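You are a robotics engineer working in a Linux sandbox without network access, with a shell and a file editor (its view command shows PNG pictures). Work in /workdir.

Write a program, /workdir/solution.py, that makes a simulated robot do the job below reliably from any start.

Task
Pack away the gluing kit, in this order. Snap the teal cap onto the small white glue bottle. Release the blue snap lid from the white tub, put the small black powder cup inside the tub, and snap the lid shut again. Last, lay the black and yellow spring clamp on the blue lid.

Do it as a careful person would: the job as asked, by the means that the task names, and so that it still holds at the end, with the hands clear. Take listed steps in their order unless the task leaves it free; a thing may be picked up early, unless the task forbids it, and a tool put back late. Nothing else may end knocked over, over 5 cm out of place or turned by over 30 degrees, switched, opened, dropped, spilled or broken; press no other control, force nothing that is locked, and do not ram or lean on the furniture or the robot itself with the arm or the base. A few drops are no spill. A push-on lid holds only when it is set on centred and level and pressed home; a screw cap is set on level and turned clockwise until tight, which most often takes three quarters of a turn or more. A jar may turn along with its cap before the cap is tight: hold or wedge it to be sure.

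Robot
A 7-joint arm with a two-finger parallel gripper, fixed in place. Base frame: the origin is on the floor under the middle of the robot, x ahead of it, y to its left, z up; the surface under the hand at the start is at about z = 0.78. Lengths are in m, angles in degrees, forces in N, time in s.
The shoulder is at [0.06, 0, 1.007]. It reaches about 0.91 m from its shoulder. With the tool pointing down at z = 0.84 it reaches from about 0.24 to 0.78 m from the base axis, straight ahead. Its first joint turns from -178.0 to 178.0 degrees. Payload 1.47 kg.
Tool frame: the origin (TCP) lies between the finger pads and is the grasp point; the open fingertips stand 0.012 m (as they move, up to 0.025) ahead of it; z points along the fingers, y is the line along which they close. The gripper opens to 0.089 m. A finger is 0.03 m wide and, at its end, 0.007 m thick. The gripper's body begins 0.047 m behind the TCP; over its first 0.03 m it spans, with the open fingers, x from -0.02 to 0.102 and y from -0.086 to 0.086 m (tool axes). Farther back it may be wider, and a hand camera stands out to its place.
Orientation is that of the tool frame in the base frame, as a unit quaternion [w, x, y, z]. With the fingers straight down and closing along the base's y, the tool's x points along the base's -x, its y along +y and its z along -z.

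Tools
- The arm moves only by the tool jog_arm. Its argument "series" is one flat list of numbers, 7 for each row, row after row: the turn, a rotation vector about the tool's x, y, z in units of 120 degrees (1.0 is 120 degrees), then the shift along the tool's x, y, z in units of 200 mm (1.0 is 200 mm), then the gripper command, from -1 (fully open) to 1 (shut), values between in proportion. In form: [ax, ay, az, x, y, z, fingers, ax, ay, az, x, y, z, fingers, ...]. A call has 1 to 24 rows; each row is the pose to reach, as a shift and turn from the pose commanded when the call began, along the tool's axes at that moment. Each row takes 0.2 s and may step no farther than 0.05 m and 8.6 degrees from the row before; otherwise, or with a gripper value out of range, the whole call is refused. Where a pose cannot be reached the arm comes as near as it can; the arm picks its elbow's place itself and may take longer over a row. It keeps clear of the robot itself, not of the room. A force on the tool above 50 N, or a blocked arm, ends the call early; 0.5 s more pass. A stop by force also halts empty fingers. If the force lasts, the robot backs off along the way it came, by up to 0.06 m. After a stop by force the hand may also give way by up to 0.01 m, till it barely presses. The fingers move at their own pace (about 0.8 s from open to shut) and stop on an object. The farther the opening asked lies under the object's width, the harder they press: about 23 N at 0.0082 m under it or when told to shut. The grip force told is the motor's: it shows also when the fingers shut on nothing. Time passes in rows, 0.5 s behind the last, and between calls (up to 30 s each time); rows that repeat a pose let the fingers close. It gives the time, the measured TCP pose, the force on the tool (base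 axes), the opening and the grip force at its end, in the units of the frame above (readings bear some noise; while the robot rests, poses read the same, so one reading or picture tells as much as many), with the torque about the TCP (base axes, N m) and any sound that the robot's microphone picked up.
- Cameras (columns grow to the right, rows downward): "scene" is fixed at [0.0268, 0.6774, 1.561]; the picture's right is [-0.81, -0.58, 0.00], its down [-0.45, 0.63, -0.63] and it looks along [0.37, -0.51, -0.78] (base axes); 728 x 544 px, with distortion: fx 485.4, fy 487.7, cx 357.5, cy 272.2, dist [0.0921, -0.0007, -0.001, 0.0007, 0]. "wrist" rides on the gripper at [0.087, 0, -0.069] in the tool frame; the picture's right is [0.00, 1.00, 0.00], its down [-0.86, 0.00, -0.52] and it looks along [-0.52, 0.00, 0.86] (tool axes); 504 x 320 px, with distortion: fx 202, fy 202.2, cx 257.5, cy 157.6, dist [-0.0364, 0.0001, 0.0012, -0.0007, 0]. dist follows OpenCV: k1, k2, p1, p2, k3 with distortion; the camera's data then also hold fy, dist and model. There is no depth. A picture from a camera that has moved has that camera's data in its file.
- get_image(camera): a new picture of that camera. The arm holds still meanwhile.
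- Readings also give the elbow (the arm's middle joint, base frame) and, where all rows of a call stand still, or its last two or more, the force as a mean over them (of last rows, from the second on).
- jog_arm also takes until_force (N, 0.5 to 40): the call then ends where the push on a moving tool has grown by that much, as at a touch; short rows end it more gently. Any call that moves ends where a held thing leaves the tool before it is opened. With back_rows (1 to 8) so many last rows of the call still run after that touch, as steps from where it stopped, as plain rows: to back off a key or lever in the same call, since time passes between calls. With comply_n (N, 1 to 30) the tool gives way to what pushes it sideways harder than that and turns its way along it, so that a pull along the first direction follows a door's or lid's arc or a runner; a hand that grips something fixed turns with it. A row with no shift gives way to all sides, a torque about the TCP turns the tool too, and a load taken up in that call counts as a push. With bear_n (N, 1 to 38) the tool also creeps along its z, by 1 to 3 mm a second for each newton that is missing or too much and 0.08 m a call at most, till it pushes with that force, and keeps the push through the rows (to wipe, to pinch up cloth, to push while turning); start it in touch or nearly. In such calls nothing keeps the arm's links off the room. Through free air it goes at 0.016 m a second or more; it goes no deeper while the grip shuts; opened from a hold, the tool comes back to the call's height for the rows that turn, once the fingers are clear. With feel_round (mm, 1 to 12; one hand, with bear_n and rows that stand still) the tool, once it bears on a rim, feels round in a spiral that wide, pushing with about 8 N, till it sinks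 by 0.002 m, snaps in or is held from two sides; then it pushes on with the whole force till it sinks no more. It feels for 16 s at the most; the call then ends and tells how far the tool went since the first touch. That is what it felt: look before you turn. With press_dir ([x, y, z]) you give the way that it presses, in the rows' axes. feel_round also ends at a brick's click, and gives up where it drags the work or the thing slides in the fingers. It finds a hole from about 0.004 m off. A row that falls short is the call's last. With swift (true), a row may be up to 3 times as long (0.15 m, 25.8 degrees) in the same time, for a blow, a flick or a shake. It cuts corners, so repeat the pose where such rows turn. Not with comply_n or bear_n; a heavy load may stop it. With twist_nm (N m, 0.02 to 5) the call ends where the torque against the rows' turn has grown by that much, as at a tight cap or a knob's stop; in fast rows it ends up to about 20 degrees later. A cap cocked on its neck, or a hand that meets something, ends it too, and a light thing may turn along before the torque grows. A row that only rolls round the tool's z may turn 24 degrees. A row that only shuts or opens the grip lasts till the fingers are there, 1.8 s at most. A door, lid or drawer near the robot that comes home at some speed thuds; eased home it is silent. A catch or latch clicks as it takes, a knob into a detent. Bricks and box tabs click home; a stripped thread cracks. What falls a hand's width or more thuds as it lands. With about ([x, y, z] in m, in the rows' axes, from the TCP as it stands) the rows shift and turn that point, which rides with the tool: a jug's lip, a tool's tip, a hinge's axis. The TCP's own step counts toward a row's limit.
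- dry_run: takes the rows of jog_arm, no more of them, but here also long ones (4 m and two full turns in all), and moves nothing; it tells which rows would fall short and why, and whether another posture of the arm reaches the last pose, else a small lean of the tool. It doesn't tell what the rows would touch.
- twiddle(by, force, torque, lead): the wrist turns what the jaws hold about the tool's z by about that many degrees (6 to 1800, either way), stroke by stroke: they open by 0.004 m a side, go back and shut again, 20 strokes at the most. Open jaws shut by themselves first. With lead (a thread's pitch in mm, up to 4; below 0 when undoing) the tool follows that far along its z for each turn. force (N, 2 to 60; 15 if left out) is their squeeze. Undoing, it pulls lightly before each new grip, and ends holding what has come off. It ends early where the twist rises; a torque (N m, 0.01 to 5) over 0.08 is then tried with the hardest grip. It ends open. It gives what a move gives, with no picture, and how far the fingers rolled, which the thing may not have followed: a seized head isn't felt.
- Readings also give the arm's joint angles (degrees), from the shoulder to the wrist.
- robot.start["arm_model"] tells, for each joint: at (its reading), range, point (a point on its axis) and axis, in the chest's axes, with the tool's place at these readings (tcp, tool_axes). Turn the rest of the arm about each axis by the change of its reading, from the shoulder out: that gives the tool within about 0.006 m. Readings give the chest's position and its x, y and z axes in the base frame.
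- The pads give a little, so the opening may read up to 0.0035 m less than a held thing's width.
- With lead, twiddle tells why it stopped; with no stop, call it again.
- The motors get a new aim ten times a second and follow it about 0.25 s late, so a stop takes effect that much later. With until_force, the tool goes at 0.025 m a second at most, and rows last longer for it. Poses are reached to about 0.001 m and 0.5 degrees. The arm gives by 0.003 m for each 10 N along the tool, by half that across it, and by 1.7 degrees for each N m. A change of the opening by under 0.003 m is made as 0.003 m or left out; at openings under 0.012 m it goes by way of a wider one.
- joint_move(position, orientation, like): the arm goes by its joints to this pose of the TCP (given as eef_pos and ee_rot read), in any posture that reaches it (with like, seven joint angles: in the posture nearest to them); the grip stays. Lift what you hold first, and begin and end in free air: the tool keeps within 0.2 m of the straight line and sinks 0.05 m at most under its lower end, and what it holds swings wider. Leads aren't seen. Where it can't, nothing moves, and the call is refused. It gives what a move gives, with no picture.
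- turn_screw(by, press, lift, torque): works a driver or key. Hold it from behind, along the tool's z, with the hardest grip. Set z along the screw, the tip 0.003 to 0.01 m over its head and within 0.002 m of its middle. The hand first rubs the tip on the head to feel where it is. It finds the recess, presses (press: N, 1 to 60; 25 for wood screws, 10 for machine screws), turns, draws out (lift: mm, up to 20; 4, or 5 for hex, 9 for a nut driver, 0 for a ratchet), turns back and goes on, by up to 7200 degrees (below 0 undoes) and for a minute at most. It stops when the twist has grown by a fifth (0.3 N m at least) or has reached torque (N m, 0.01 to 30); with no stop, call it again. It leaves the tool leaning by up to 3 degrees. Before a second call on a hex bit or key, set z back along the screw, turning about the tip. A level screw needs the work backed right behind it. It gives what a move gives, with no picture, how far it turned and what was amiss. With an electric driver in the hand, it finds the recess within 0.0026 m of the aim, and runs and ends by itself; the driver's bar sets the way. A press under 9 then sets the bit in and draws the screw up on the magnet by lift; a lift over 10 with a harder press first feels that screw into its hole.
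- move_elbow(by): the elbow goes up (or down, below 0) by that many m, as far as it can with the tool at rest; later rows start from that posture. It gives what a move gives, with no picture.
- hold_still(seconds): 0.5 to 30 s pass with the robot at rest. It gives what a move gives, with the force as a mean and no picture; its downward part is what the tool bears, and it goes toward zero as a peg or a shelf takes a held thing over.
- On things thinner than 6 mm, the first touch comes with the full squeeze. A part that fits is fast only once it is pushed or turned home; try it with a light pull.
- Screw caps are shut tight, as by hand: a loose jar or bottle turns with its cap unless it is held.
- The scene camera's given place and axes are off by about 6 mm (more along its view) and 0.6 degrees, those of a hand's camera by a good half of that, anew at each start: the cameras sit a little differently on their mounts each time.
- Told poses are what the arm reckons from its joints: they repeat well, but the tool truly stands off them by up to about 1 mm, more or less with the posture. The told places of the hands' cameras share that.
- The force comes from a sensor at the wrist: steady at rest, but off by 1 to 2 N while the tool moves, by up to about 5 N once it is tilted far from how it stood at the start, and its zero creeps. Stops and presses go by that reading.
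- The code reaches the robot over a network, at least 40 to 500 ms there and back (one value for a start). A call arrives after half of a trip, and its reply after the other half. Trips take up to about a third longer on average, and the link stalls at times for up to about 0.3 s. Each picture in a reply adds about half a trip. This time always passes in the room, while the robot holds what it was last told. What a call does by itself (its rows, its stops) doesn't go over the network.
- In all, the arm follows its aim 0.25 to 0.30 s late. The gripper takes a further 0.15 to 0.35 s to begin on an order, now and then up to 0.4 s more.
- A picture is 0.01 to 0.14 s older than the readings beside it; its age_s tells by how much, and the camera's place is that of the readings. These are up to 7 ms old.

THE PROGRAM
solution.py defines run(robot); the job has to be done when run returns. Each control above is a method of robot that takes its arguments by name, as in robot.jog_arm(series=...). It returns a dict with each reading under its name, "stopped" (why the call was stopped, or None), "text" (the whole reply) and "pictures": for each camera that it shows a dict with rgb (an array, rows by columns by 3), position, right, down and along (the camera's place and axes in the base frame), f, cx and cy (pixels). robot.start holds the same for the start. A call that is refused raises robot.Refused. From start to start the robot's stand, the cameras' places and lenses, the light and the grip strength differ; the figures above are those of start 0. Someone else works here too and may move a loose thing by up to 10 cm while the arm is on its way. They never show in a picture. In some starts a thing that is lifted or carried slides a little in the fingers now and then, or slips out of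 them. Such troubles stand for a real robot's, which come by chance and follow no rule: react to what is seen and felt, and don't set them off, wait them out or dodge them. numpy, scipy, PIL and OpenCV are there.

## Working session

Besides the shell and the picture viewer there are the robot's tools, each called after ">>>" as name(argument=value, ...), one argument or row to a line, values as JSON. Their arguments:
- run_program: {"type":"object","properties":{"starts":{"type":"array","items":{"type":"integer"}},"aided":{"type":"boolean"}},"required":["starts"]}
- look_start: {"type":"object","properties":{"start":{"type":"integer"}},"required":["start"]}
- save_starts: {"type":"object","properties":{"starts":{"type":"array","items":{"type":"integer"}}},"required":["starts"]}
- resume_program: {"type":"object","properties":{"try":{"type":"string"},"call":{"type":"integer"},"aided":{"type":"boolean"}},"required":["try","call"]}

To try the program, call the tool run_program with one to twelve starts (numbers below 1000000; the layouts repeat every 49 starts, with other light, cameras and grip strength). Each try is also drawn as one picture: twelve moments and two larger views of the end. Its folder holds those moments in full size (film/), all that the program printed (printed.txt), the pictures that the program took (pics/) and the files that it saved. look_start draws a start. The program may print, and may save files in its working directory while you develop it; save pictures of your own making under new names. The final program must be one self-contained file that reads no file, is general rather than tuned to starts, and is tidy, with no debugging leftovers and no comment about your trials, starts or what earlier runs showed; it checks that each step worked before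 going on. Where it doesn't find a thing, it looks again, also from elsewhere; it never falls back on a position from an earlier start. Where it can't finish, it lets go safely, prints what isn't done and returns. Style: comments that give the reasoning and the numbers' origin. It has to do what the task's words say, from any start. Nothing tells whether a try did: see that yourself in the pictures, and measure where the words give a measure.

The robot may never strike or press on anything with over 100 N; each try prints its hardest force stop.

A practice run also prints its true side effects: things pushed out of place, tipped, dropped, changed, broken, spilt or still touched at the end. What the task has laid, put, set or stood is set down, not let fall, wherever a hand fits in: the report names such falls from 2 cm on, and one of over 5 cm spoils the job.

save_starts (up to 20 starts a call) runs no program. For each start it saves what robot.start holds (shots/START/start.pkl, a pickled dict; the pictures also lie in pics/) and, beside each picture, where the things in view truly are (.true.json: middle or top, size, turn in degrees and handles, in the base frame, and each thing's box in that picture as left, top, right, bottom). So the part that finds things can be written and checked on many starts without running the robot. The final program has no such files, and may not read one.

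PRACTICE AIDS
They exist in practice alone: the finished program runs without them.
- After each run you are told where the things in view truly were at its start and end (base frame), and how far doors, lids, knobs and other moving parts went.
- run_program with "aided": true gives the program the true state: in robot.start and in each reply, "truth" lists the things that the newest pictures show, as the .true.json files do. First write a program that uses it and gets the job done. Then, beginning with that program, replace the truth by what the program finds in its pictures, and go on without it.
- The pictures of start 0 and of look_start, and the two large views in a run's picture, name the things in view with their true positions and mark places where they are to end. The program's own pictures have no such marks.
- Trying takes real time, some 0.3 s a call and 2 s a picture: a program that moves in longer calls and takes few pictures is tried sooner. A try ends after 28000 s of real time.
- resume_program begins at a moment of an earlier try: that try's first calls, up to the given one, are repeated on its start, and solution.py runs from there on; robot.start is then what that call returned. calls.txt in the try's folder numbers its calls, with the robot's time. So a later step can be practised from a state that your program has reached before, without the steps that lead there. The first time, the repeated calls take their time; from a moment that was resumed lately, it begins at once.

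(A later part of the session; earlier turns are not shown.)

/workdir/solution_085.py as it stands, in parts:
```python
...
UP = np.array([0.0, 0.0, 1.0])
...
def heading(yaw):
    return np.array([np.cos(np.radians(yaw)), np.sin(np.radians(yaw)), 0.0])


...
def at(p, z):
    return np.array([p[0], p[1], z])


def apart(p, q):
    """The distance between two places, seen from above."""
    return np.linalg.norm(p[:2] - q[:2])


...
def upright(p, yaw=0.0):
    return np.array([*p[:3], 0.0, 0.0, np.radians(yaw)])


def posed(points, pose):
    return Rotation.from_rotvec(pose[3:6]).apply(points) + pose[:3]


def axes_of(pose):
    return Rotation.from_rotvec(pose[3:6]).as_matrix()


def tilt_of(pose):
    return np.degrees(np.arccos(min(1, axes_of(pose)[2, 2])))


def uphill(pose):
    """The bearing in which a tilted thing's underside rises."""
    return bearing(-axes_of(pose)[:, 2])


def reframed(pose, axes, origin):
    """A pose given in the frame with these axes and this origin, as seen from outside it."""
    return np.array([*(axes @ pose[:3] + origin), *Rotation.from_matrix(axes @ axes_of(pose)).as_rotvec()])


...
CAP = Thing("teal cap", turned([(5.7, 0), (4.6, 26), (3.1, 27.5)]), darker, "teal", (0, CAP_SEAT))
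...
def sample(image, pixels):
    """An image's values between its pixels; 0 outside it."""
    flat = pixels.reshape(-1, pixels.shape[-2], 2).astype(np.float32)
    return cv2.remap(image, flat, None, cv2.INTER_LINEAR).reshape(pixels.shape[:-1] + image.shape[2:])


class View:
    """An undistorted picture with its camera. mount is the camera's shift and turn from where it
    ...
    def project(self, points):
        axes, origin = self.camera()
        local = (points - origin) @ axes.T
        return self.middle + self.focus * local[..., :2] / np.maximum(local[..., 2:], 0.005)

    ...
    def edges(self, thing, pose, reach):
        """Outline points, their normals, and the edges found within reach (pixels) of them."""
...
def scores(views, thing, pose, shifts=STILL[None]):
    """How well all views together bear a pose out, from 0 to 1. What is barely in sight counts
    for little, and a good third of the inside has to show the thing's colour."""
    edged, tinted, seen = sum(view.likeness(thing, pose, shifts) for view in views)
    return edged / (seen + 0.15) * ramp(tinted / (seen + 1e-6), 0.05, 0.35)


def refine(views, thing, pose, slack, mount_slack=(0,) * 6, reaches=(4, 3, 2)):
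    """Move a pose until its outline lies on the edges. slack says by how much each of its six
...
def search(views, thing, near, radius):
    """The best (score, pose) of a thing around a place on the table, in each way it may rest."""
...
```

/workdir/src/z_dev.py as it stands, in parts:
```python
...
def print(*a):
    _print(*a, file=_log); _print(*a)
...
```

View /tmp/m3.png

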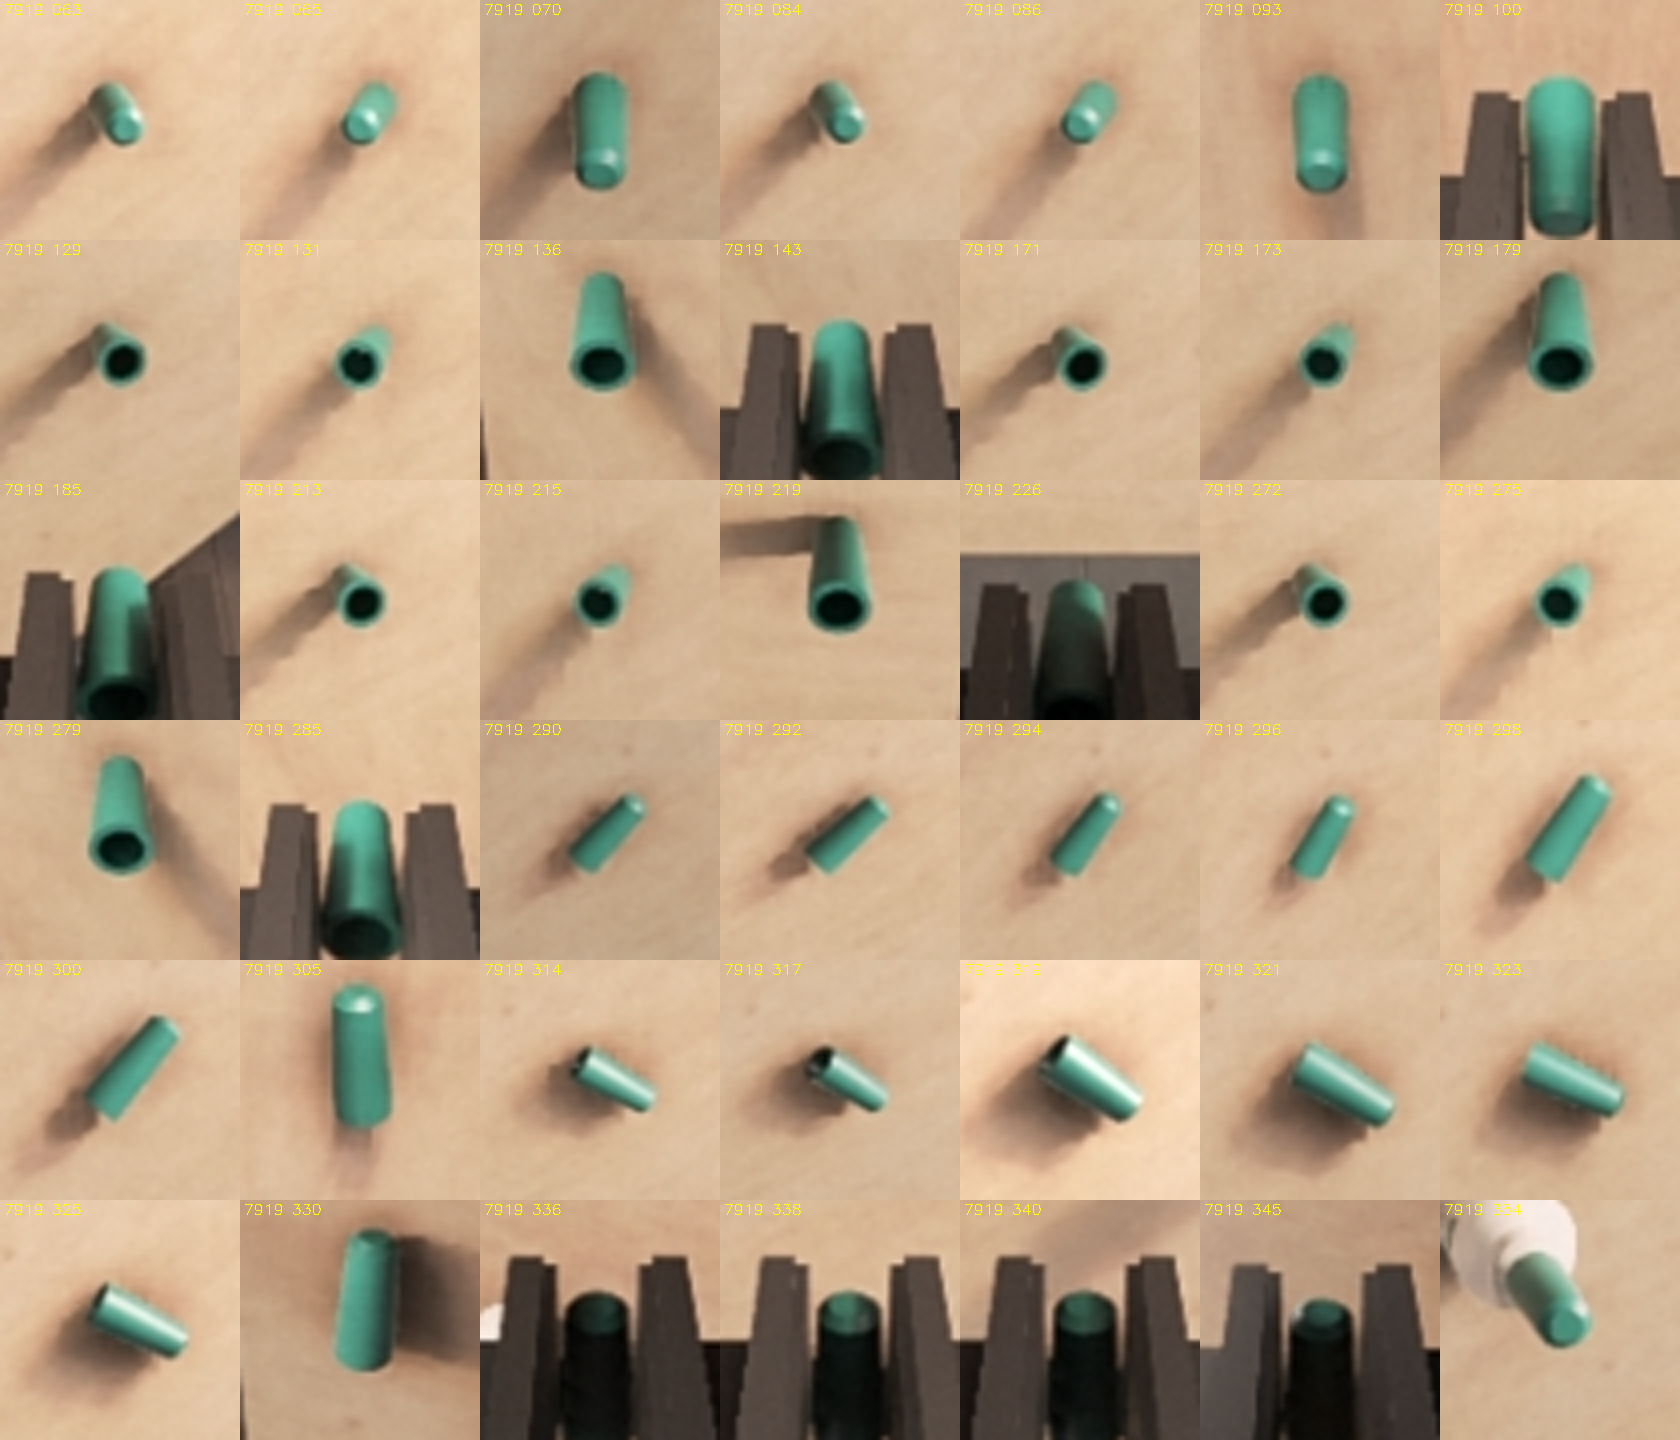

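View /tmp/m2.png

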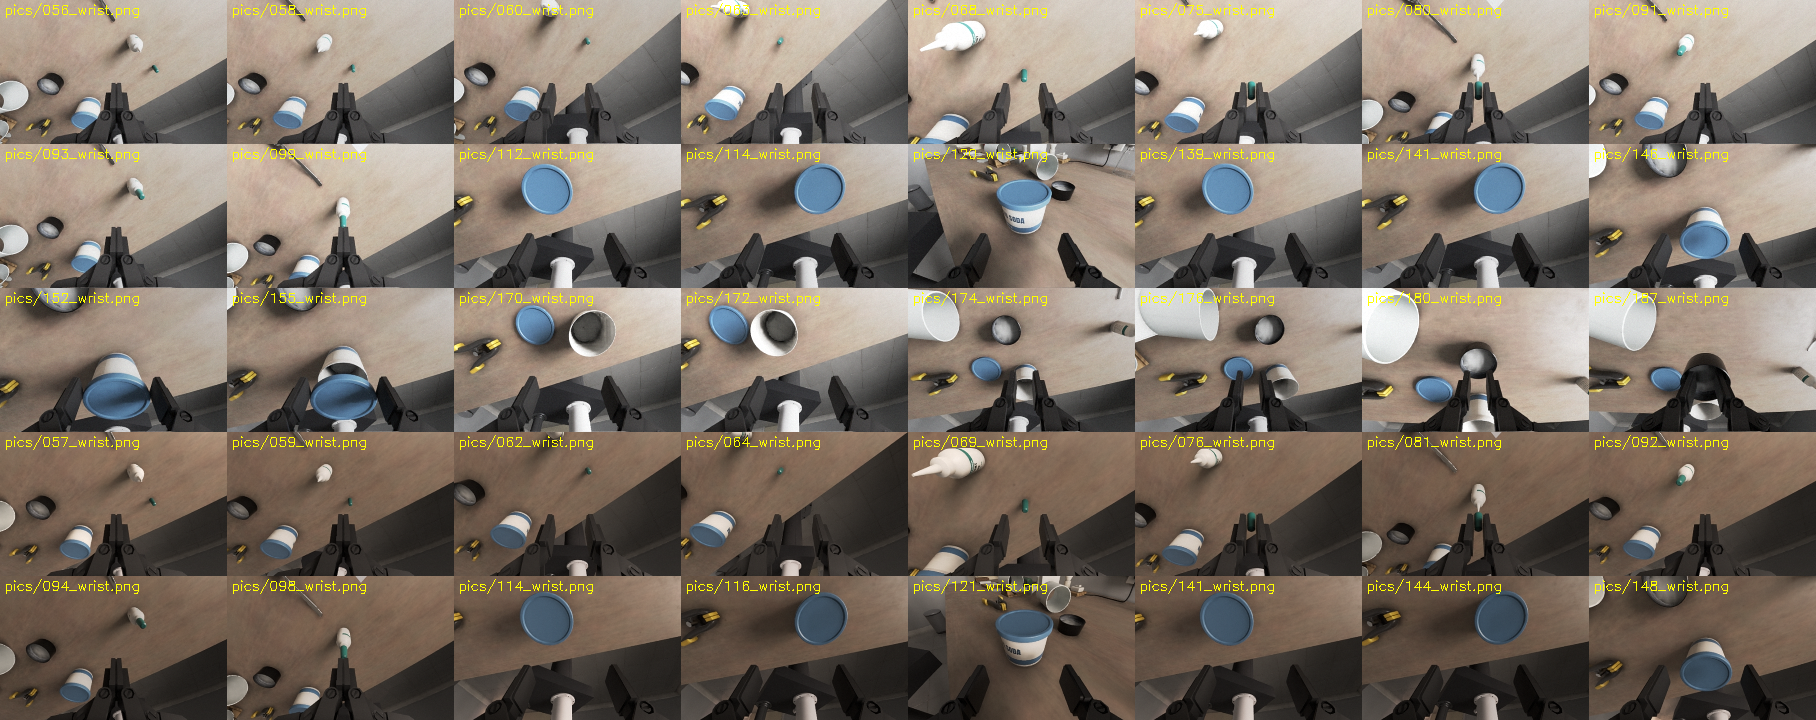

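```bash
cd /workdir && cat > capend.py <<'EOF'
import glob, json, sys, cv2, numpy as np, runpy
S=runpy.run_path('solution_085.py'); globals().update(S)
def ratio(view, pose):
    top=pose[:3]+UP*0.0275
    ring=lambda r: np.array([top+heading(a)*r for a in range(0,360,20)])
    inner,outer=(np.median(sample(view.rgb[...,1],view.project(ring(r))[None])) for r in (0.0015,0.02))
    return inner/outer
rs=[]
for f in sorted(glob.glob('runs/0[5-7]*/views.json')):
    d=f[:-10]; V=json.load(open(f))
    for v in V:
        t=v['T'].get('glue cap')
        if not t or v['tag']!='wrist' or v['held'] or t['tilt']>5 or not any(v['mount']): continue
        c=np.array(t['centre']); p=np.array(v['p'])
        if abs(p[2]-0.94)>0.003 or not 0.05<apart(p,c)<0.063 or abs(v['width']-0.04)>0.003 or c[2]>0.8: continue
        pic=dict(v['cam']); pic['rgb']=cv2.imread(d+v['name']+'.png')[...,::-1]
        view=View(pic,np.array(v['mount'])); pose=upright(c-UP*0.014)
        rs.append((round(float(ratio(view,pose)),2),d,v['name']))
rs.sort(); print(len(rs),rs[:8],np.percentile([r[0] for r in rs],[5,50,95]))
# on its head
def load(n):
    pic=json.load(open('runs/086_start7919/pics/%03d_wrist.json'%n)); pic['rgb']=cv2.imread('runs/086_start7919/pics/%03d_wrist.png'%n)[...,::-1]; return pic
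for pair in ((63,65),(129,131),(171,173),(213,215),(272,275),(298,300),(323,325)):
    m=np.zeros(6); views=[View(load(n),m) for n in pair]
    if pair==(63,65):
        s,p=search(views,CAP,np.array([0.573,0.064,0.78]),0.05)
        p=refine(views,CAP,upright([0.573,0.064,0.78]),(0,)*6,(0.004,)*3+(0.006,)*3,reaches=(8,4,2)); M=m.copy()
    m[:]=M
    s,p=search(views,CAP,np.array([0.573,0.064,0.78]),0.13)
    rev=reframed(np.array([0,0,0.0275,np.pi,0,0]),axes_of(p),p[:3]); rev=refine(views,CAP,rev,CAP.slack)
    print(pair,'%.2f'%s,np.round(p,3),'tilt %.0f'%tilt_of(p),'reversed %.2f'%scores(views,CAP,rev)[0],[round(float(ratio(v,p)),2) for v in views])
EOF
python capend.py
```

```text
24 [(0.72, 'runs/070_start103/', 'v018'), (0.75, 'runs/067_start500021/', 'v018'), (0.75, 'runs/067_start999331/', 'v018'), (0.75, 'runs/070_start102/', 'v018'), (0.75, 'runs/070_start97/', 'v017'), (0.76, 'runs/067_start500021/', 'v017'), (0.76, 'runs/070_start103/', 'v017'), (0.76, 'runs/070_start96/', 'v017')] [0.75   0.775  0.8085]
(63, 65) 0.69 [0.573 0.064 0.78  0.    0.    0.   ] tilt 0 reversed 0.69 [0.8, 0.81]
(129, 131) 0.63 [0.476 0.081 0.78  0.    0.    0.   ] tilt 0 reversed 0.76 [0.1, 0.16]
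(171, 173) 0.63 [0.475 0.08  0.78  0.    0.    0.   ] tilt 0 reversed 0.76 [0.08, 0.17]
(213, 215) 0.62 [0.475 0.081 0.78  0.    0.    0.   ] tilt 0 reversed 0.74 [0.12, 0.15]
(272, 275) 0.64 [0.475 0.082 0.78  0.    0.    0.   ] tilt 0 reversed 0.75 [0.1, 0.16]
(298, 300) 0.73 [0.568 0.088 0.786 0.803 1.391 0.   ] tilt 92 reversed 0.70 [0.57, 0.98]
(323, 325) 0.62 [ 0.596  0.056  0.786  1.551 -0.416  0.   ] tilt 92 reversed 0.57 [0.53, 0.42]
```

```bash
cd /workdir && cat > capend2.py <<'EOF'
import glob, json, sys, cv2, numpy as np, runpy
S=runpy.run_path('solution_085.py'); globals().update(S)
def misfit(views,thing,pose):
    miss=[]
    for view in views:
        points,normals,pixels=view.edges(thing,pose,2)
        miss.append(np.abs(((view.project(posed(points,pose))-pixels)*normals).sum(1)))
    return np.mean(np.minimum(np.concatenate(miss),1.5))
def rev_of(views,p):
    return refine(views,CAP,reframed(np.array([0,0,0.0275,np.pi,0,0]),axes_of(p),p[:3]),CAP.slack)
def load(n):
    pic=json.load(open('runs/086_start7919/pics/%03d_wrist.json'%n)); pic['rgb']=cv2.imread('runs/086_start7919/pics/%03d_wrist.png'%n)[...,::-1]; return pic
for pair in ((63,65),(129,131),(171,173),(294,296),(298,300),(319,321),(323,325)):
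    m=np.zeros(6); views=[View(load(n),m) for n in pair]
    if pair==(63,65):
        p=refine(views,CAP,upright([0.573,0.064,0.78]),(0,)*6,(0.004,)*3+(0.006,)*3,reaches=(8,4,2)); M=m.copy()
    m[:]=M
    s,p=search(views,CAP,np.array([0.573,0.064,0.78]),0.13); rev=rev_of(views,p)
    print(pair,'%.2f'%s,'tilt %.0f'%tilt_of(p),'up %.0f'%uphill(p),'reversed %.2f'%scores(views,CAP,rev)[0],'misfit %.2f %.2f'%(misfit(views,CAP,p),misfit(views,CAP,rev)))
n=0
for f in sorted(glob.glob('runs/*/views.json')):
    d=f[:-10]; V=json.load(open(f))
    for v,w in zip(V,V[1:]):
        t=v.get('T',{}).get('glue cap')
        if not t or v['tag']!='wrist' or v.get('held') or not any(v.get('mount',[0])): continue
        c=np.array(t['centre'])
        if not all(abs(x['p'][2]-0.94)<0.003 and 0.04<apart(np.array(x['p']),c)<0.075 and abs(x['width']-0.04)<0.003 for x in (v,w)) or c[2]>0.8: continue
        if t['tilt']<5 and n>25: continue
        views=[]; m=np.array(v['mount'])
        try:
            for x in (v,w):
                pic=dict(x['cam']); pic['rgb']=cv2.imread(d+x['name']+'.png')[...,::-1]; views.append(View(pic,m))
        except TypeError: continue
        n+=t['tilt']<5
        s,p=search(views,CAP,at(c,0.78),0.02); rev=rev_of(views,p)
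        print(d,v['name'],'true tilt',t['tilt'],'%.2f'%s,'tilt %.0f'%tilt_of(p),'reversed %.2f'%scores(views,CAP,rev)[0],'misfit %.2f %.2f'%(misfit(views,CAP,p),misfit(views,CAP,rev)))
EOF
python capend2.py
```

```text
(63, 65) 0.69 tilt 0 up -180 reversed 0.69 misfit 0.41 0.61
(129, 131) 0.63 tilt 0 up -180 reversed 0.76 misfit 0.73 0.63
(171, 173) 0.63 tilt 0 up -180 reversed 0.76 misfit 0.75 0.64
(294, 296) 0.75 tilt 92 up 150 reversed 0.73 misfit 0.30 0.56
(298, 300) 0.73 tilt 92 up 150 reversed 0.70 misfit 0.47 0.70
(319, 321) 0.60 tilt 92 up 75 reversed 0.51 misfit 0.72 0.62
(323, 325) 0.62 tilt 92 up 75 reversed 0.57 misfit 0.70 0.69
runs/032_start1/ v015 true tilt 0 0.70 tilt 0 reversed 0.65 misfit 0.40 0.72
runs/034_start11/ v015 true tilt 0 0.69 tilt 0 reversed 0.67 misfit 0.38 0.68
runs/034_start13/ v015 true tilt 0 0.60 tilt 0 reversed 0.61 misfit 0.33 0.59
runs/034_start16/ v015 true tilt 0 0.63 tilt 0 reversed 0.60 misfit 0.35 0.67
runs/034_start6/ v015 true tilt 0 0.68 tilt 0 reversed 0.65 misfit 0.42 0.67
runs/039_start11/ v017 true tilt 0 0.67 tilt 0 reversed 0.62 misfit 0.39 0.66
runs/039_start11/ v028 true tilt 91 0.65 tilt 92 reversed 0.59 misfit 0.63 0.80
runs/039_start11/ v036 true tilt 91 0.64 tilt 92 reversed 0.55 misfit 0.81 0.73
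runs/039_start11/ v042 true tilt 91 0.69 tilt 92 reversed 0.63 misfit 0.48 0.65
runs/039_start11/ v048 true tilt 91 0.67 tilt 92 reversed 0.61 misfit 0.50 0.68
runs/039_start11/ v054 true tilt 91 0.66 tilt 92 reversed 0.61 misfit 0.49 0.64
runs/039_start11/ v060 true tilt 91 0.66 tilt 92 reversed 0.61 misfit 0.52 0.73
runs/039_start11/ v066 true tilt 91 0.67 tilt 92 reversed 0.59 misfit 0.49 0.71
runs/039_start13/ v017 true tilt 0 0.60 tilt 0 reversed 0.60 misfit 0.40 0.63
runs/039_start15/ v017 true tilt 0 0.69 tilt 0 reversed 0.69 misfit 0.36 0.64
runs/039_start6/ v017 true tilt 0 0.67 tilt 0 reversed 0.64 misfit 0.44 0.70
runs/042_start10/ v017 true tilt 0 0.68 tilt 0 reversed 0.66 misfit 0.34 0.69
runs/042_start11/ v017 true tilt 0 0.68 tilt 0 reversed 0.66 misfit 0.40 0.65
runs/042_start13/ v017 true tilt 0 0.58 tilt 0 reversed 0.58 misfit 0.37 0.66
runs/042_start20/ v017 true tilt 0 0.62 tilt 0 reversed 0.59 misfit 0.40 0.63
runs/042_start21/ v017 true tilt 0 0.65 tilt 0 reversed 0.62 misfit 0.43 0.66
runs/042_start22/ v017 true tilt 0 0.67 tilt 0 reversed 0.64 misfit 0.41 0.62
runs/042_start23/ v017 true tilt 0 0.66 tilt 0 reversed 0.65 misfit 0.37 0.59
runs/042_start24/ v017 true tilt 0 0.67 tilt 0 reversed 0.67 misfit 0.39 0.69
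runs/042_start25/ v017 true tilt 0 0.65 tilt 0 reversed 0.59 misfit 0.40 0.73
runs/042_start26/ v024 true tilt 0 0.64 tilt 0 reversed 0.59 misfit 0.40 0.64
runs/042_start27/ v017 true tilt 0 0.67 tilt 0 reversed 0.59 misfit 0.39 0.66
runs/042_start7/ v017 true tilt 0 0.66 tilt 0 reversed 0.67 misfit 0.41 0.64
runs/043_start28/ v017 true tilt 0 0.68 tilt 0 reversed 0.66 misfit 0.40 0.66
runs/043_start29/ v017 true tilt 0 0.66 tilt 0 reversed 0.61 misfit 0.39 0.75
runs/043_start30/ v017 true tilt 0 0.69 tilt 0 reversed 0.61 misfit 0.40 0.73
runs/043_start31/ v017 true tilt 0 0.72 tilt 0 reversed 0.64 misfit 0.40 0.67
runs/043_start32/ v017 true tilt 0 0.66 tilt 0 reversed 0.62 misfit 0.39 0.66
runs/044_start11/ v010 true tilt 91 0.68 tilt 92 reversed 0.63 misfit 0.58 0.73
```

```bash
cd /workdir && ls && cat build.sh && wc -l src/*.py solution.py && cmp solution.py solution_085.py && echo same
```

```text
build.sh
capend.py
capend2.py
cupshots.py
data.py
dev.py
last.sh
lib0.py
mkexp.py
mont.py
mounts.pkl
moved.py
pics
runs
shots
solution.py
solution_066.py
solution_072.py
solution_085.py
src
src_bak_046
src_bak_058
src_bak_066
src_bak_072
src_bak_085
start0
sum.sh
t10.py
t11.py
t12.py
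t13.py
t14.py
t15.py
t16.py
t2.py
t20.py
t21.py
t22.py
t3.py
t4.py
t5.py
t6.py
t7.py
t8.py
t9.py
t_cal.py
tab.py
#!/bin/bash
cd /workdir; cat src/a_arm.py src/b_see.py src/c_job.py "$@" > solution.py; python -c "import ast;ast.parse(open('solution.py').read())"; wc -l solution.py
   269 src/a_arm.py
   139 src/aided.py
   106 src/arm.py
   340 src/b_see.py
   612 src/c_job.py
   169 src/see.py
    17 src/t_probe.py
    21 src/t_resume108.py
    23 src/t_resume108b.py
    90 src/z_dev.py
  1221 solution.py
  3007 total
same
```

```bash
cd /workdir && cat src/a_arm.py
```

```text
"""Pack away the gluing kit: cap the bottle, shut the powder cup in the tub, lay the clamp on the lid.

Things are found by fitting the outlines of their shapes to the edges in the hand camera's
pictures, and each is looked at again from close by just before the hand goes for it. Every
way down is guarded by the force sensor. A step counts as done when picture, touch or sound
says so; otherwise the hand lets go safely and the step begins anew with a fresh look.

Lengths are in m and angles in degrees, shapes in mm. A thing's pose is six numbers: the middle
of its underside in the base frame, and a rotation vector in radians.
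"""
from collections import namedtuple
from contextlib import suppress
from itertools import permutations, product

import cv2
import numpy as np
from scipy.optimize import least_squares
from scipy.spatial import cKDTree
from scipy.spatial.transform import Rotation

UP = np.array([0.0, 0.0, 1.0])
STILL = np.zeros(3)
DOWNWARD = np.diag([-1.0, 1.0, -1.0])       # the tool's axes with the fingers straight down

# From the robot's description.
WIDE = 0.089                        # the gripper's full opening
SHOULDER = np.array([0.06, 0.0])
ROUGH_TABLE = 0.78                  # good enough for the first look; a touch then gives the height


class Setback(Exception):
    """A step didn't go as it should, and may be tried again."""


class Slip(Setback):
    """The held thing has left the fingers."""


# ---------------------------------------------------------------------------------- geometry

def heading(yaw):
    return np.array([np.cos(np.radians(yaw)), np.sin(np.radians(yaw)), 0.0])


def bearing(way):
    return np.degrees(np.arctan2(way[1], way[0]))


def azimuth(p):
    return bearing(p[:2] - SHOULDER)


def at(p, z):
    return np.array([p[0], p[1], z])


def apart(p, q):
    """The distance between two places, seen from above."""
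    return np.linalg.norm(p[:2] - q[:2])


def attitude(yaw, pitch=0.0, roll=0.0):
    """The tool's axes. At pitch 0 the fingers point down and close across the heading, along
    which the camera looks from behind them. A pitch below 0 swings the camera up."""
    return Rotation.from_euler("yxz", [-pitch, roll, yaw], degrees=True).as_matrix() @ DOWNWARD


def upright(p, yaw=0.0):
    return np.array([*p[:3], 0.0, 0.0, np.radians(yaw)])


def posed(points, pose):
    return Rotation.from_rotvec(pose[3:6]).apply(points) + pose[:3]


def axes_of(pose):
    return Rotation.from_rotvec(pose[3:6]).as_matrix()


def tilt_of(pose):
    return np.degrees(np.arccos(min(1, axes_of(pose)[2, 2])))


def uphill(pose):
    """The bearing in which a tilted thing's underside rises."""
    return bearing(-axes_of(pose)[:, 2])


def reframed(pose, axes, origin):
    """A pose given in the frame with these axes and this origin, as seen from outside it."""
    return np.array([*(axes @ pose[:3] + origin), *Rotation.from_matrix(axes @ axes_of(pose)).as_rotvec()])


# ----------------------------------------------------------------------------------- the arm

def drawn_in(p):
    """A place, brought toward the shoulder as far as the downward hand needs to reach it. The
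    arm's two long links make 0.649 m and are level with the TCP at z = 0.76; the wrist adds
    0.076 m, of which 0.011 m is kept in hand."""
    reach = np.sqrt(0.649 ** 2 - (p[2] - 0.76) ** 2) + 0.065
    return p - heading(azimuth(p)) * max(0, apart(p, SHOULDER) - reach)


def tip_length(width):
    """How far the fingertips stand ahead of the TCP: they swing forward as they close."""
    return np.interp(width, [0, 0.04, 0.06, 0.08, WIDE], [0.024, 0.023, 0.0205, 0.0145, 0.012])


def hand_blocks(width):
    """Convex blocks (tool frame) that cover what the camera sees of fingers, links and palm."""
    half, tip = width / 2, tip_length(width)
    finger = [(half, tip), (half + 0.008, tip), (half + 0.018, tip - 0.04), (half, tip - 0.05)]
    links = [(half + 0.005, tip - 0.036), (half + 0.02, tip - 0.036), (0.08, -0.055), (half * 0.3, -0.055)]
    palm = [(x, y, z) for x in (0, 0.032) for y in (-0.05, 0.05) for z in (-0.047, -0.07)]
    return [np.array(palm)] + [np.array([(x, side * y, z) for y, z in block for x in (-0.016, 0.016)])
                               for block in (finger, links) for side in (-1, 1)]


def hand_balls(width):
    """Balls (tool x, y, z and radius) that cover fingers, links, camera, palm and wrist."""
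    half = width / 2
    jaws = [(0, side * (half + out), z, radius) for side in (-1, 1)
            for out, z, radius in ((0.004, 0.004, 0.016), (0.012, -0.02, 0.02), (0.022, -0.055, 0.024))]
    return np.array(jaws + [(0.087, 0, -0.072, 0.028), (0, 0, -0.1, 0.055), (0, 0, -0.16, 0.05),
                            (0, 0, -0.22, 0.06), (0, 0, -0.28, 0.075)])


class Arm:
    """Moves in the base frame on top of the robot's tool-relative rows."""

    def __init__(self, robot):
        self.robot = robot
        self.opening = WIDE
        self.sound = None               # the last "pop" or "snap" that was heard
        self.read(robot.start)

    def read(self, reply):
        self.p = np.array(reply["eef_pos"])
        self.axes = Rotation.from_quat(np.roll(reply["ee_rot"], -1)).as_matrix()
        self.width, self.squeeze = reply["grip_width"], reply["grasp_force"]
        self.force = np.array(reply["wrist_force"])
        back, self.roll, yaw = Rotation.from_matrix(self.axes @ DOWNWARD).as_euler("yxz", degrees=True)
        self.yaw, self.pitch = self.unwound(yaw, self.p), -back
        for line in reply["text"].splitlines():
            if line.startswith("heard"):
                self.sound = max(("pop", "snap"), key=line.rfind) if "pop" in line or "snap" in line else self.sound

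    @staticmethod
    def unwound(yaw, p):
        """The last joint has its stop where the hand faces away from the shoulder, so yaws
        are counted from there and never turn across it."""
        return azimuth(p) + (yaw - azimuth(p)) % 360

    def in_hand(self, pose):
        return reframed(pose, self.axes.T, -self.axes.T @ self.p)

    def pinching(self):
        """The motor's force shows also when the fingers have shut on nothing."""
        return self.squeeze > 8 and self.width > 0.005

    def series(self, rows):
        fingers = np.clip(1 - 2 * self.opening / WIDE, -1, 1)
        return [float(x) for turn, shift in rows
                for x in (*self.axes.T @ turn / 120, *self.axes.T @ shift / 0.2, fingers)]

    def jog(self, rows, **options):
        """Run rows of (turn, shift) in base axes. Tells whether a touch ended them as asked."""
        reply = self.robot.jog_arm(series=self.series(rows), **options)
        self.read(reply)
        if reply["stopped"] and "left the tool" in reply["stopped"]:
            raise Slip("the held thing slipped out of the fingers")
        if reply["stopped"] and "until_force" not in options:
            raise Setback("the arm was stopped: " + reply["stopped"])
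        return bool(reply["stopped"])

    def course(self, p, yaw, pitch, step):
        """Stances (x, y, z, yaw, pitch, roll) along a straight line, each within a row's limits.
        Any roll, as a move that fell short may leave, is undone on the way."""
        start = np.array([*self.p, self.yaw, self.pitch, self.roll])
        way = np.array([*p, self.unwound(yaw, p), pitch, 0]) - start
        count = int(np.ceil(max(1, np.linalg.norm(way[:3]) / step, (np.hypot(*way[3:5]) + abs(way[5])) / 7.5)))
        return start + way * np.arange(1, count + 1)[:, None] / count

    def row_to(self, stance):
        turn = Rotation.from_matrix(attitude(*stance[3:]) @ self.axes.T).as_rotvec(degrees=True)
        return turn, stance[:3] - self.p

    def reaches(self, p, yaw, pitch):
        stances = self.course(p, yaw, pitch, 0.04)
        rows = [self.row_to(stance) for stance in stances[::-3][::-1]]
        return "fall short" not in self.robot.dry_run(series=self.series(rows))["text"]

    def move(self, p, yaw=None, pitch=None, step=0.04, within=0.003, **options):
        """Go straight to a pose, correcting up to twice for what the joints' play leaves over.
        Tells whether a touch ended the move."""
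        yaw, pitch = self.yaw if yaw is None else yaw, self.pitch if pitch is None else pitch
        arrivals = 0
        while arrivals < 3:
            stances = self.course(p, yaw, pitch, step)
            rows = [self.row_to(stance) for stance in stances[:22]]
            if self.jog(rows + rows[-1:], **options):       # the repeated row lets the arm settle
                return True
            turn, shift = self.row_to(stances[:22][-1])
            if np.linalg.norm(shift) > 0.03 or np.linalg.norm(turn) > 8:
                raise Setback("the arm can't reach the place")
            if len(stances) <= 22:
                arrivals += 1
                if np.linalg.norm(shift) < within:
                    break
        return False

    def rise(self, z, **options):
        if z > self.p[2] + 0.004:
            self.move(drawn_in(at(self.p, z)), **options)

    def swing(self, p, yaw):
        """Go by the joints into the plain elbow-up posture, from wherever the wrist is wound.
        Where the joints find no way, go straight in the present posture."""
        posture = [azimuth(p), 0, 0, 100, 0, 85, 180 - (yaw - azimuth(p)) % 360]
        quaternion = np.roll(Rotation.from_matrix(attitude(yaw)).as_quat(), 1)
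        try:
            self.read(self.robot.joint_move(position=[float(x) for x in p], like=[float(x) for x in posture],
                                            orientation=[float(x) for x in quaternion]))
        except self.robot.Refused:
            self.move(p, yaw, 0)

    def feel(self, p, yaw=None, pitch=None, force=2.5, step=0.004):
        """Creep toward a pose and tell whether something was met on the way. The sensor errs
        by up to 2 N in motion, so a stop counts only once a firmer try gets no farther. What
        gives way softly shows in the force that is left at rest."""
        way, unloaded, stopped_at = p - self.p, self.force, None
        while self.move(p, yaw, pitch, step, within=0.001, until_force=force):
            if stopped_at is not None and np.linalg.norm(self.p - stopped_at) < 0.003:
                return True
            stopped_at, force = self.p, force + 0.5
        return (unloaded - self.force) @ way > 1.5 * np.linalg.norm(way)

    def slide(self, p, yaw=None, pitch=None, **care):
        """Go to a pose along a way that ought to be free."""
        if self.feel(p, yaw, pitch, **care) and np.linalg.norm(self.p - p) > 0.004:
            raise Setback("the hand met something on its way")

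    def grip(self, opening):
        """Set the fingers; the still rows after it show whether the grip lasts."""
        self.opening = opening
        for count in (1, 3):
            self.read(self.robot.jog_arm(series=self.series([(STILL, STILL)] * count)))

    def press(self):
        """Push down harder step by step until something snaps. Push fits take 5 to 35 N. The
        arm bends sideways under load, which would tip the work, so each step steers back, and
        that steering is undone as the push eases."""
        start, steered = self.p, np.zeros(3)
        for force in range(6, 39, 4):
            if self.sound == "snap":
                break
            back = at(start - self.p, 0)
            steered += back
            self.jog([(STILL, back)] * 5, bear_n=force)
        self.jog([(STILL, -steered * min(1, row / 5)) for row in range(1, 10)], bear_n=1)

    def bear_down(self, rows, force, **options):
        self.jog(rows, bear_n=force, press_dir=[float(x) for x in self.axes.T @ -UP], **options)

    def lever(self, degrees, force):
        """Raise the back of the hand about the upper corner of the fingertips, in half degrees,
        while bearing straight down so that the work stays on the table."""
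        turns = np.linspace(0, degrees, max(5, 2 * degrees + 1))[1:]
        self.bear_down([(-self.axes[:, 1] * turn, STILL) for turn in turns], force, about=[0.012, 0, 0.011])
```

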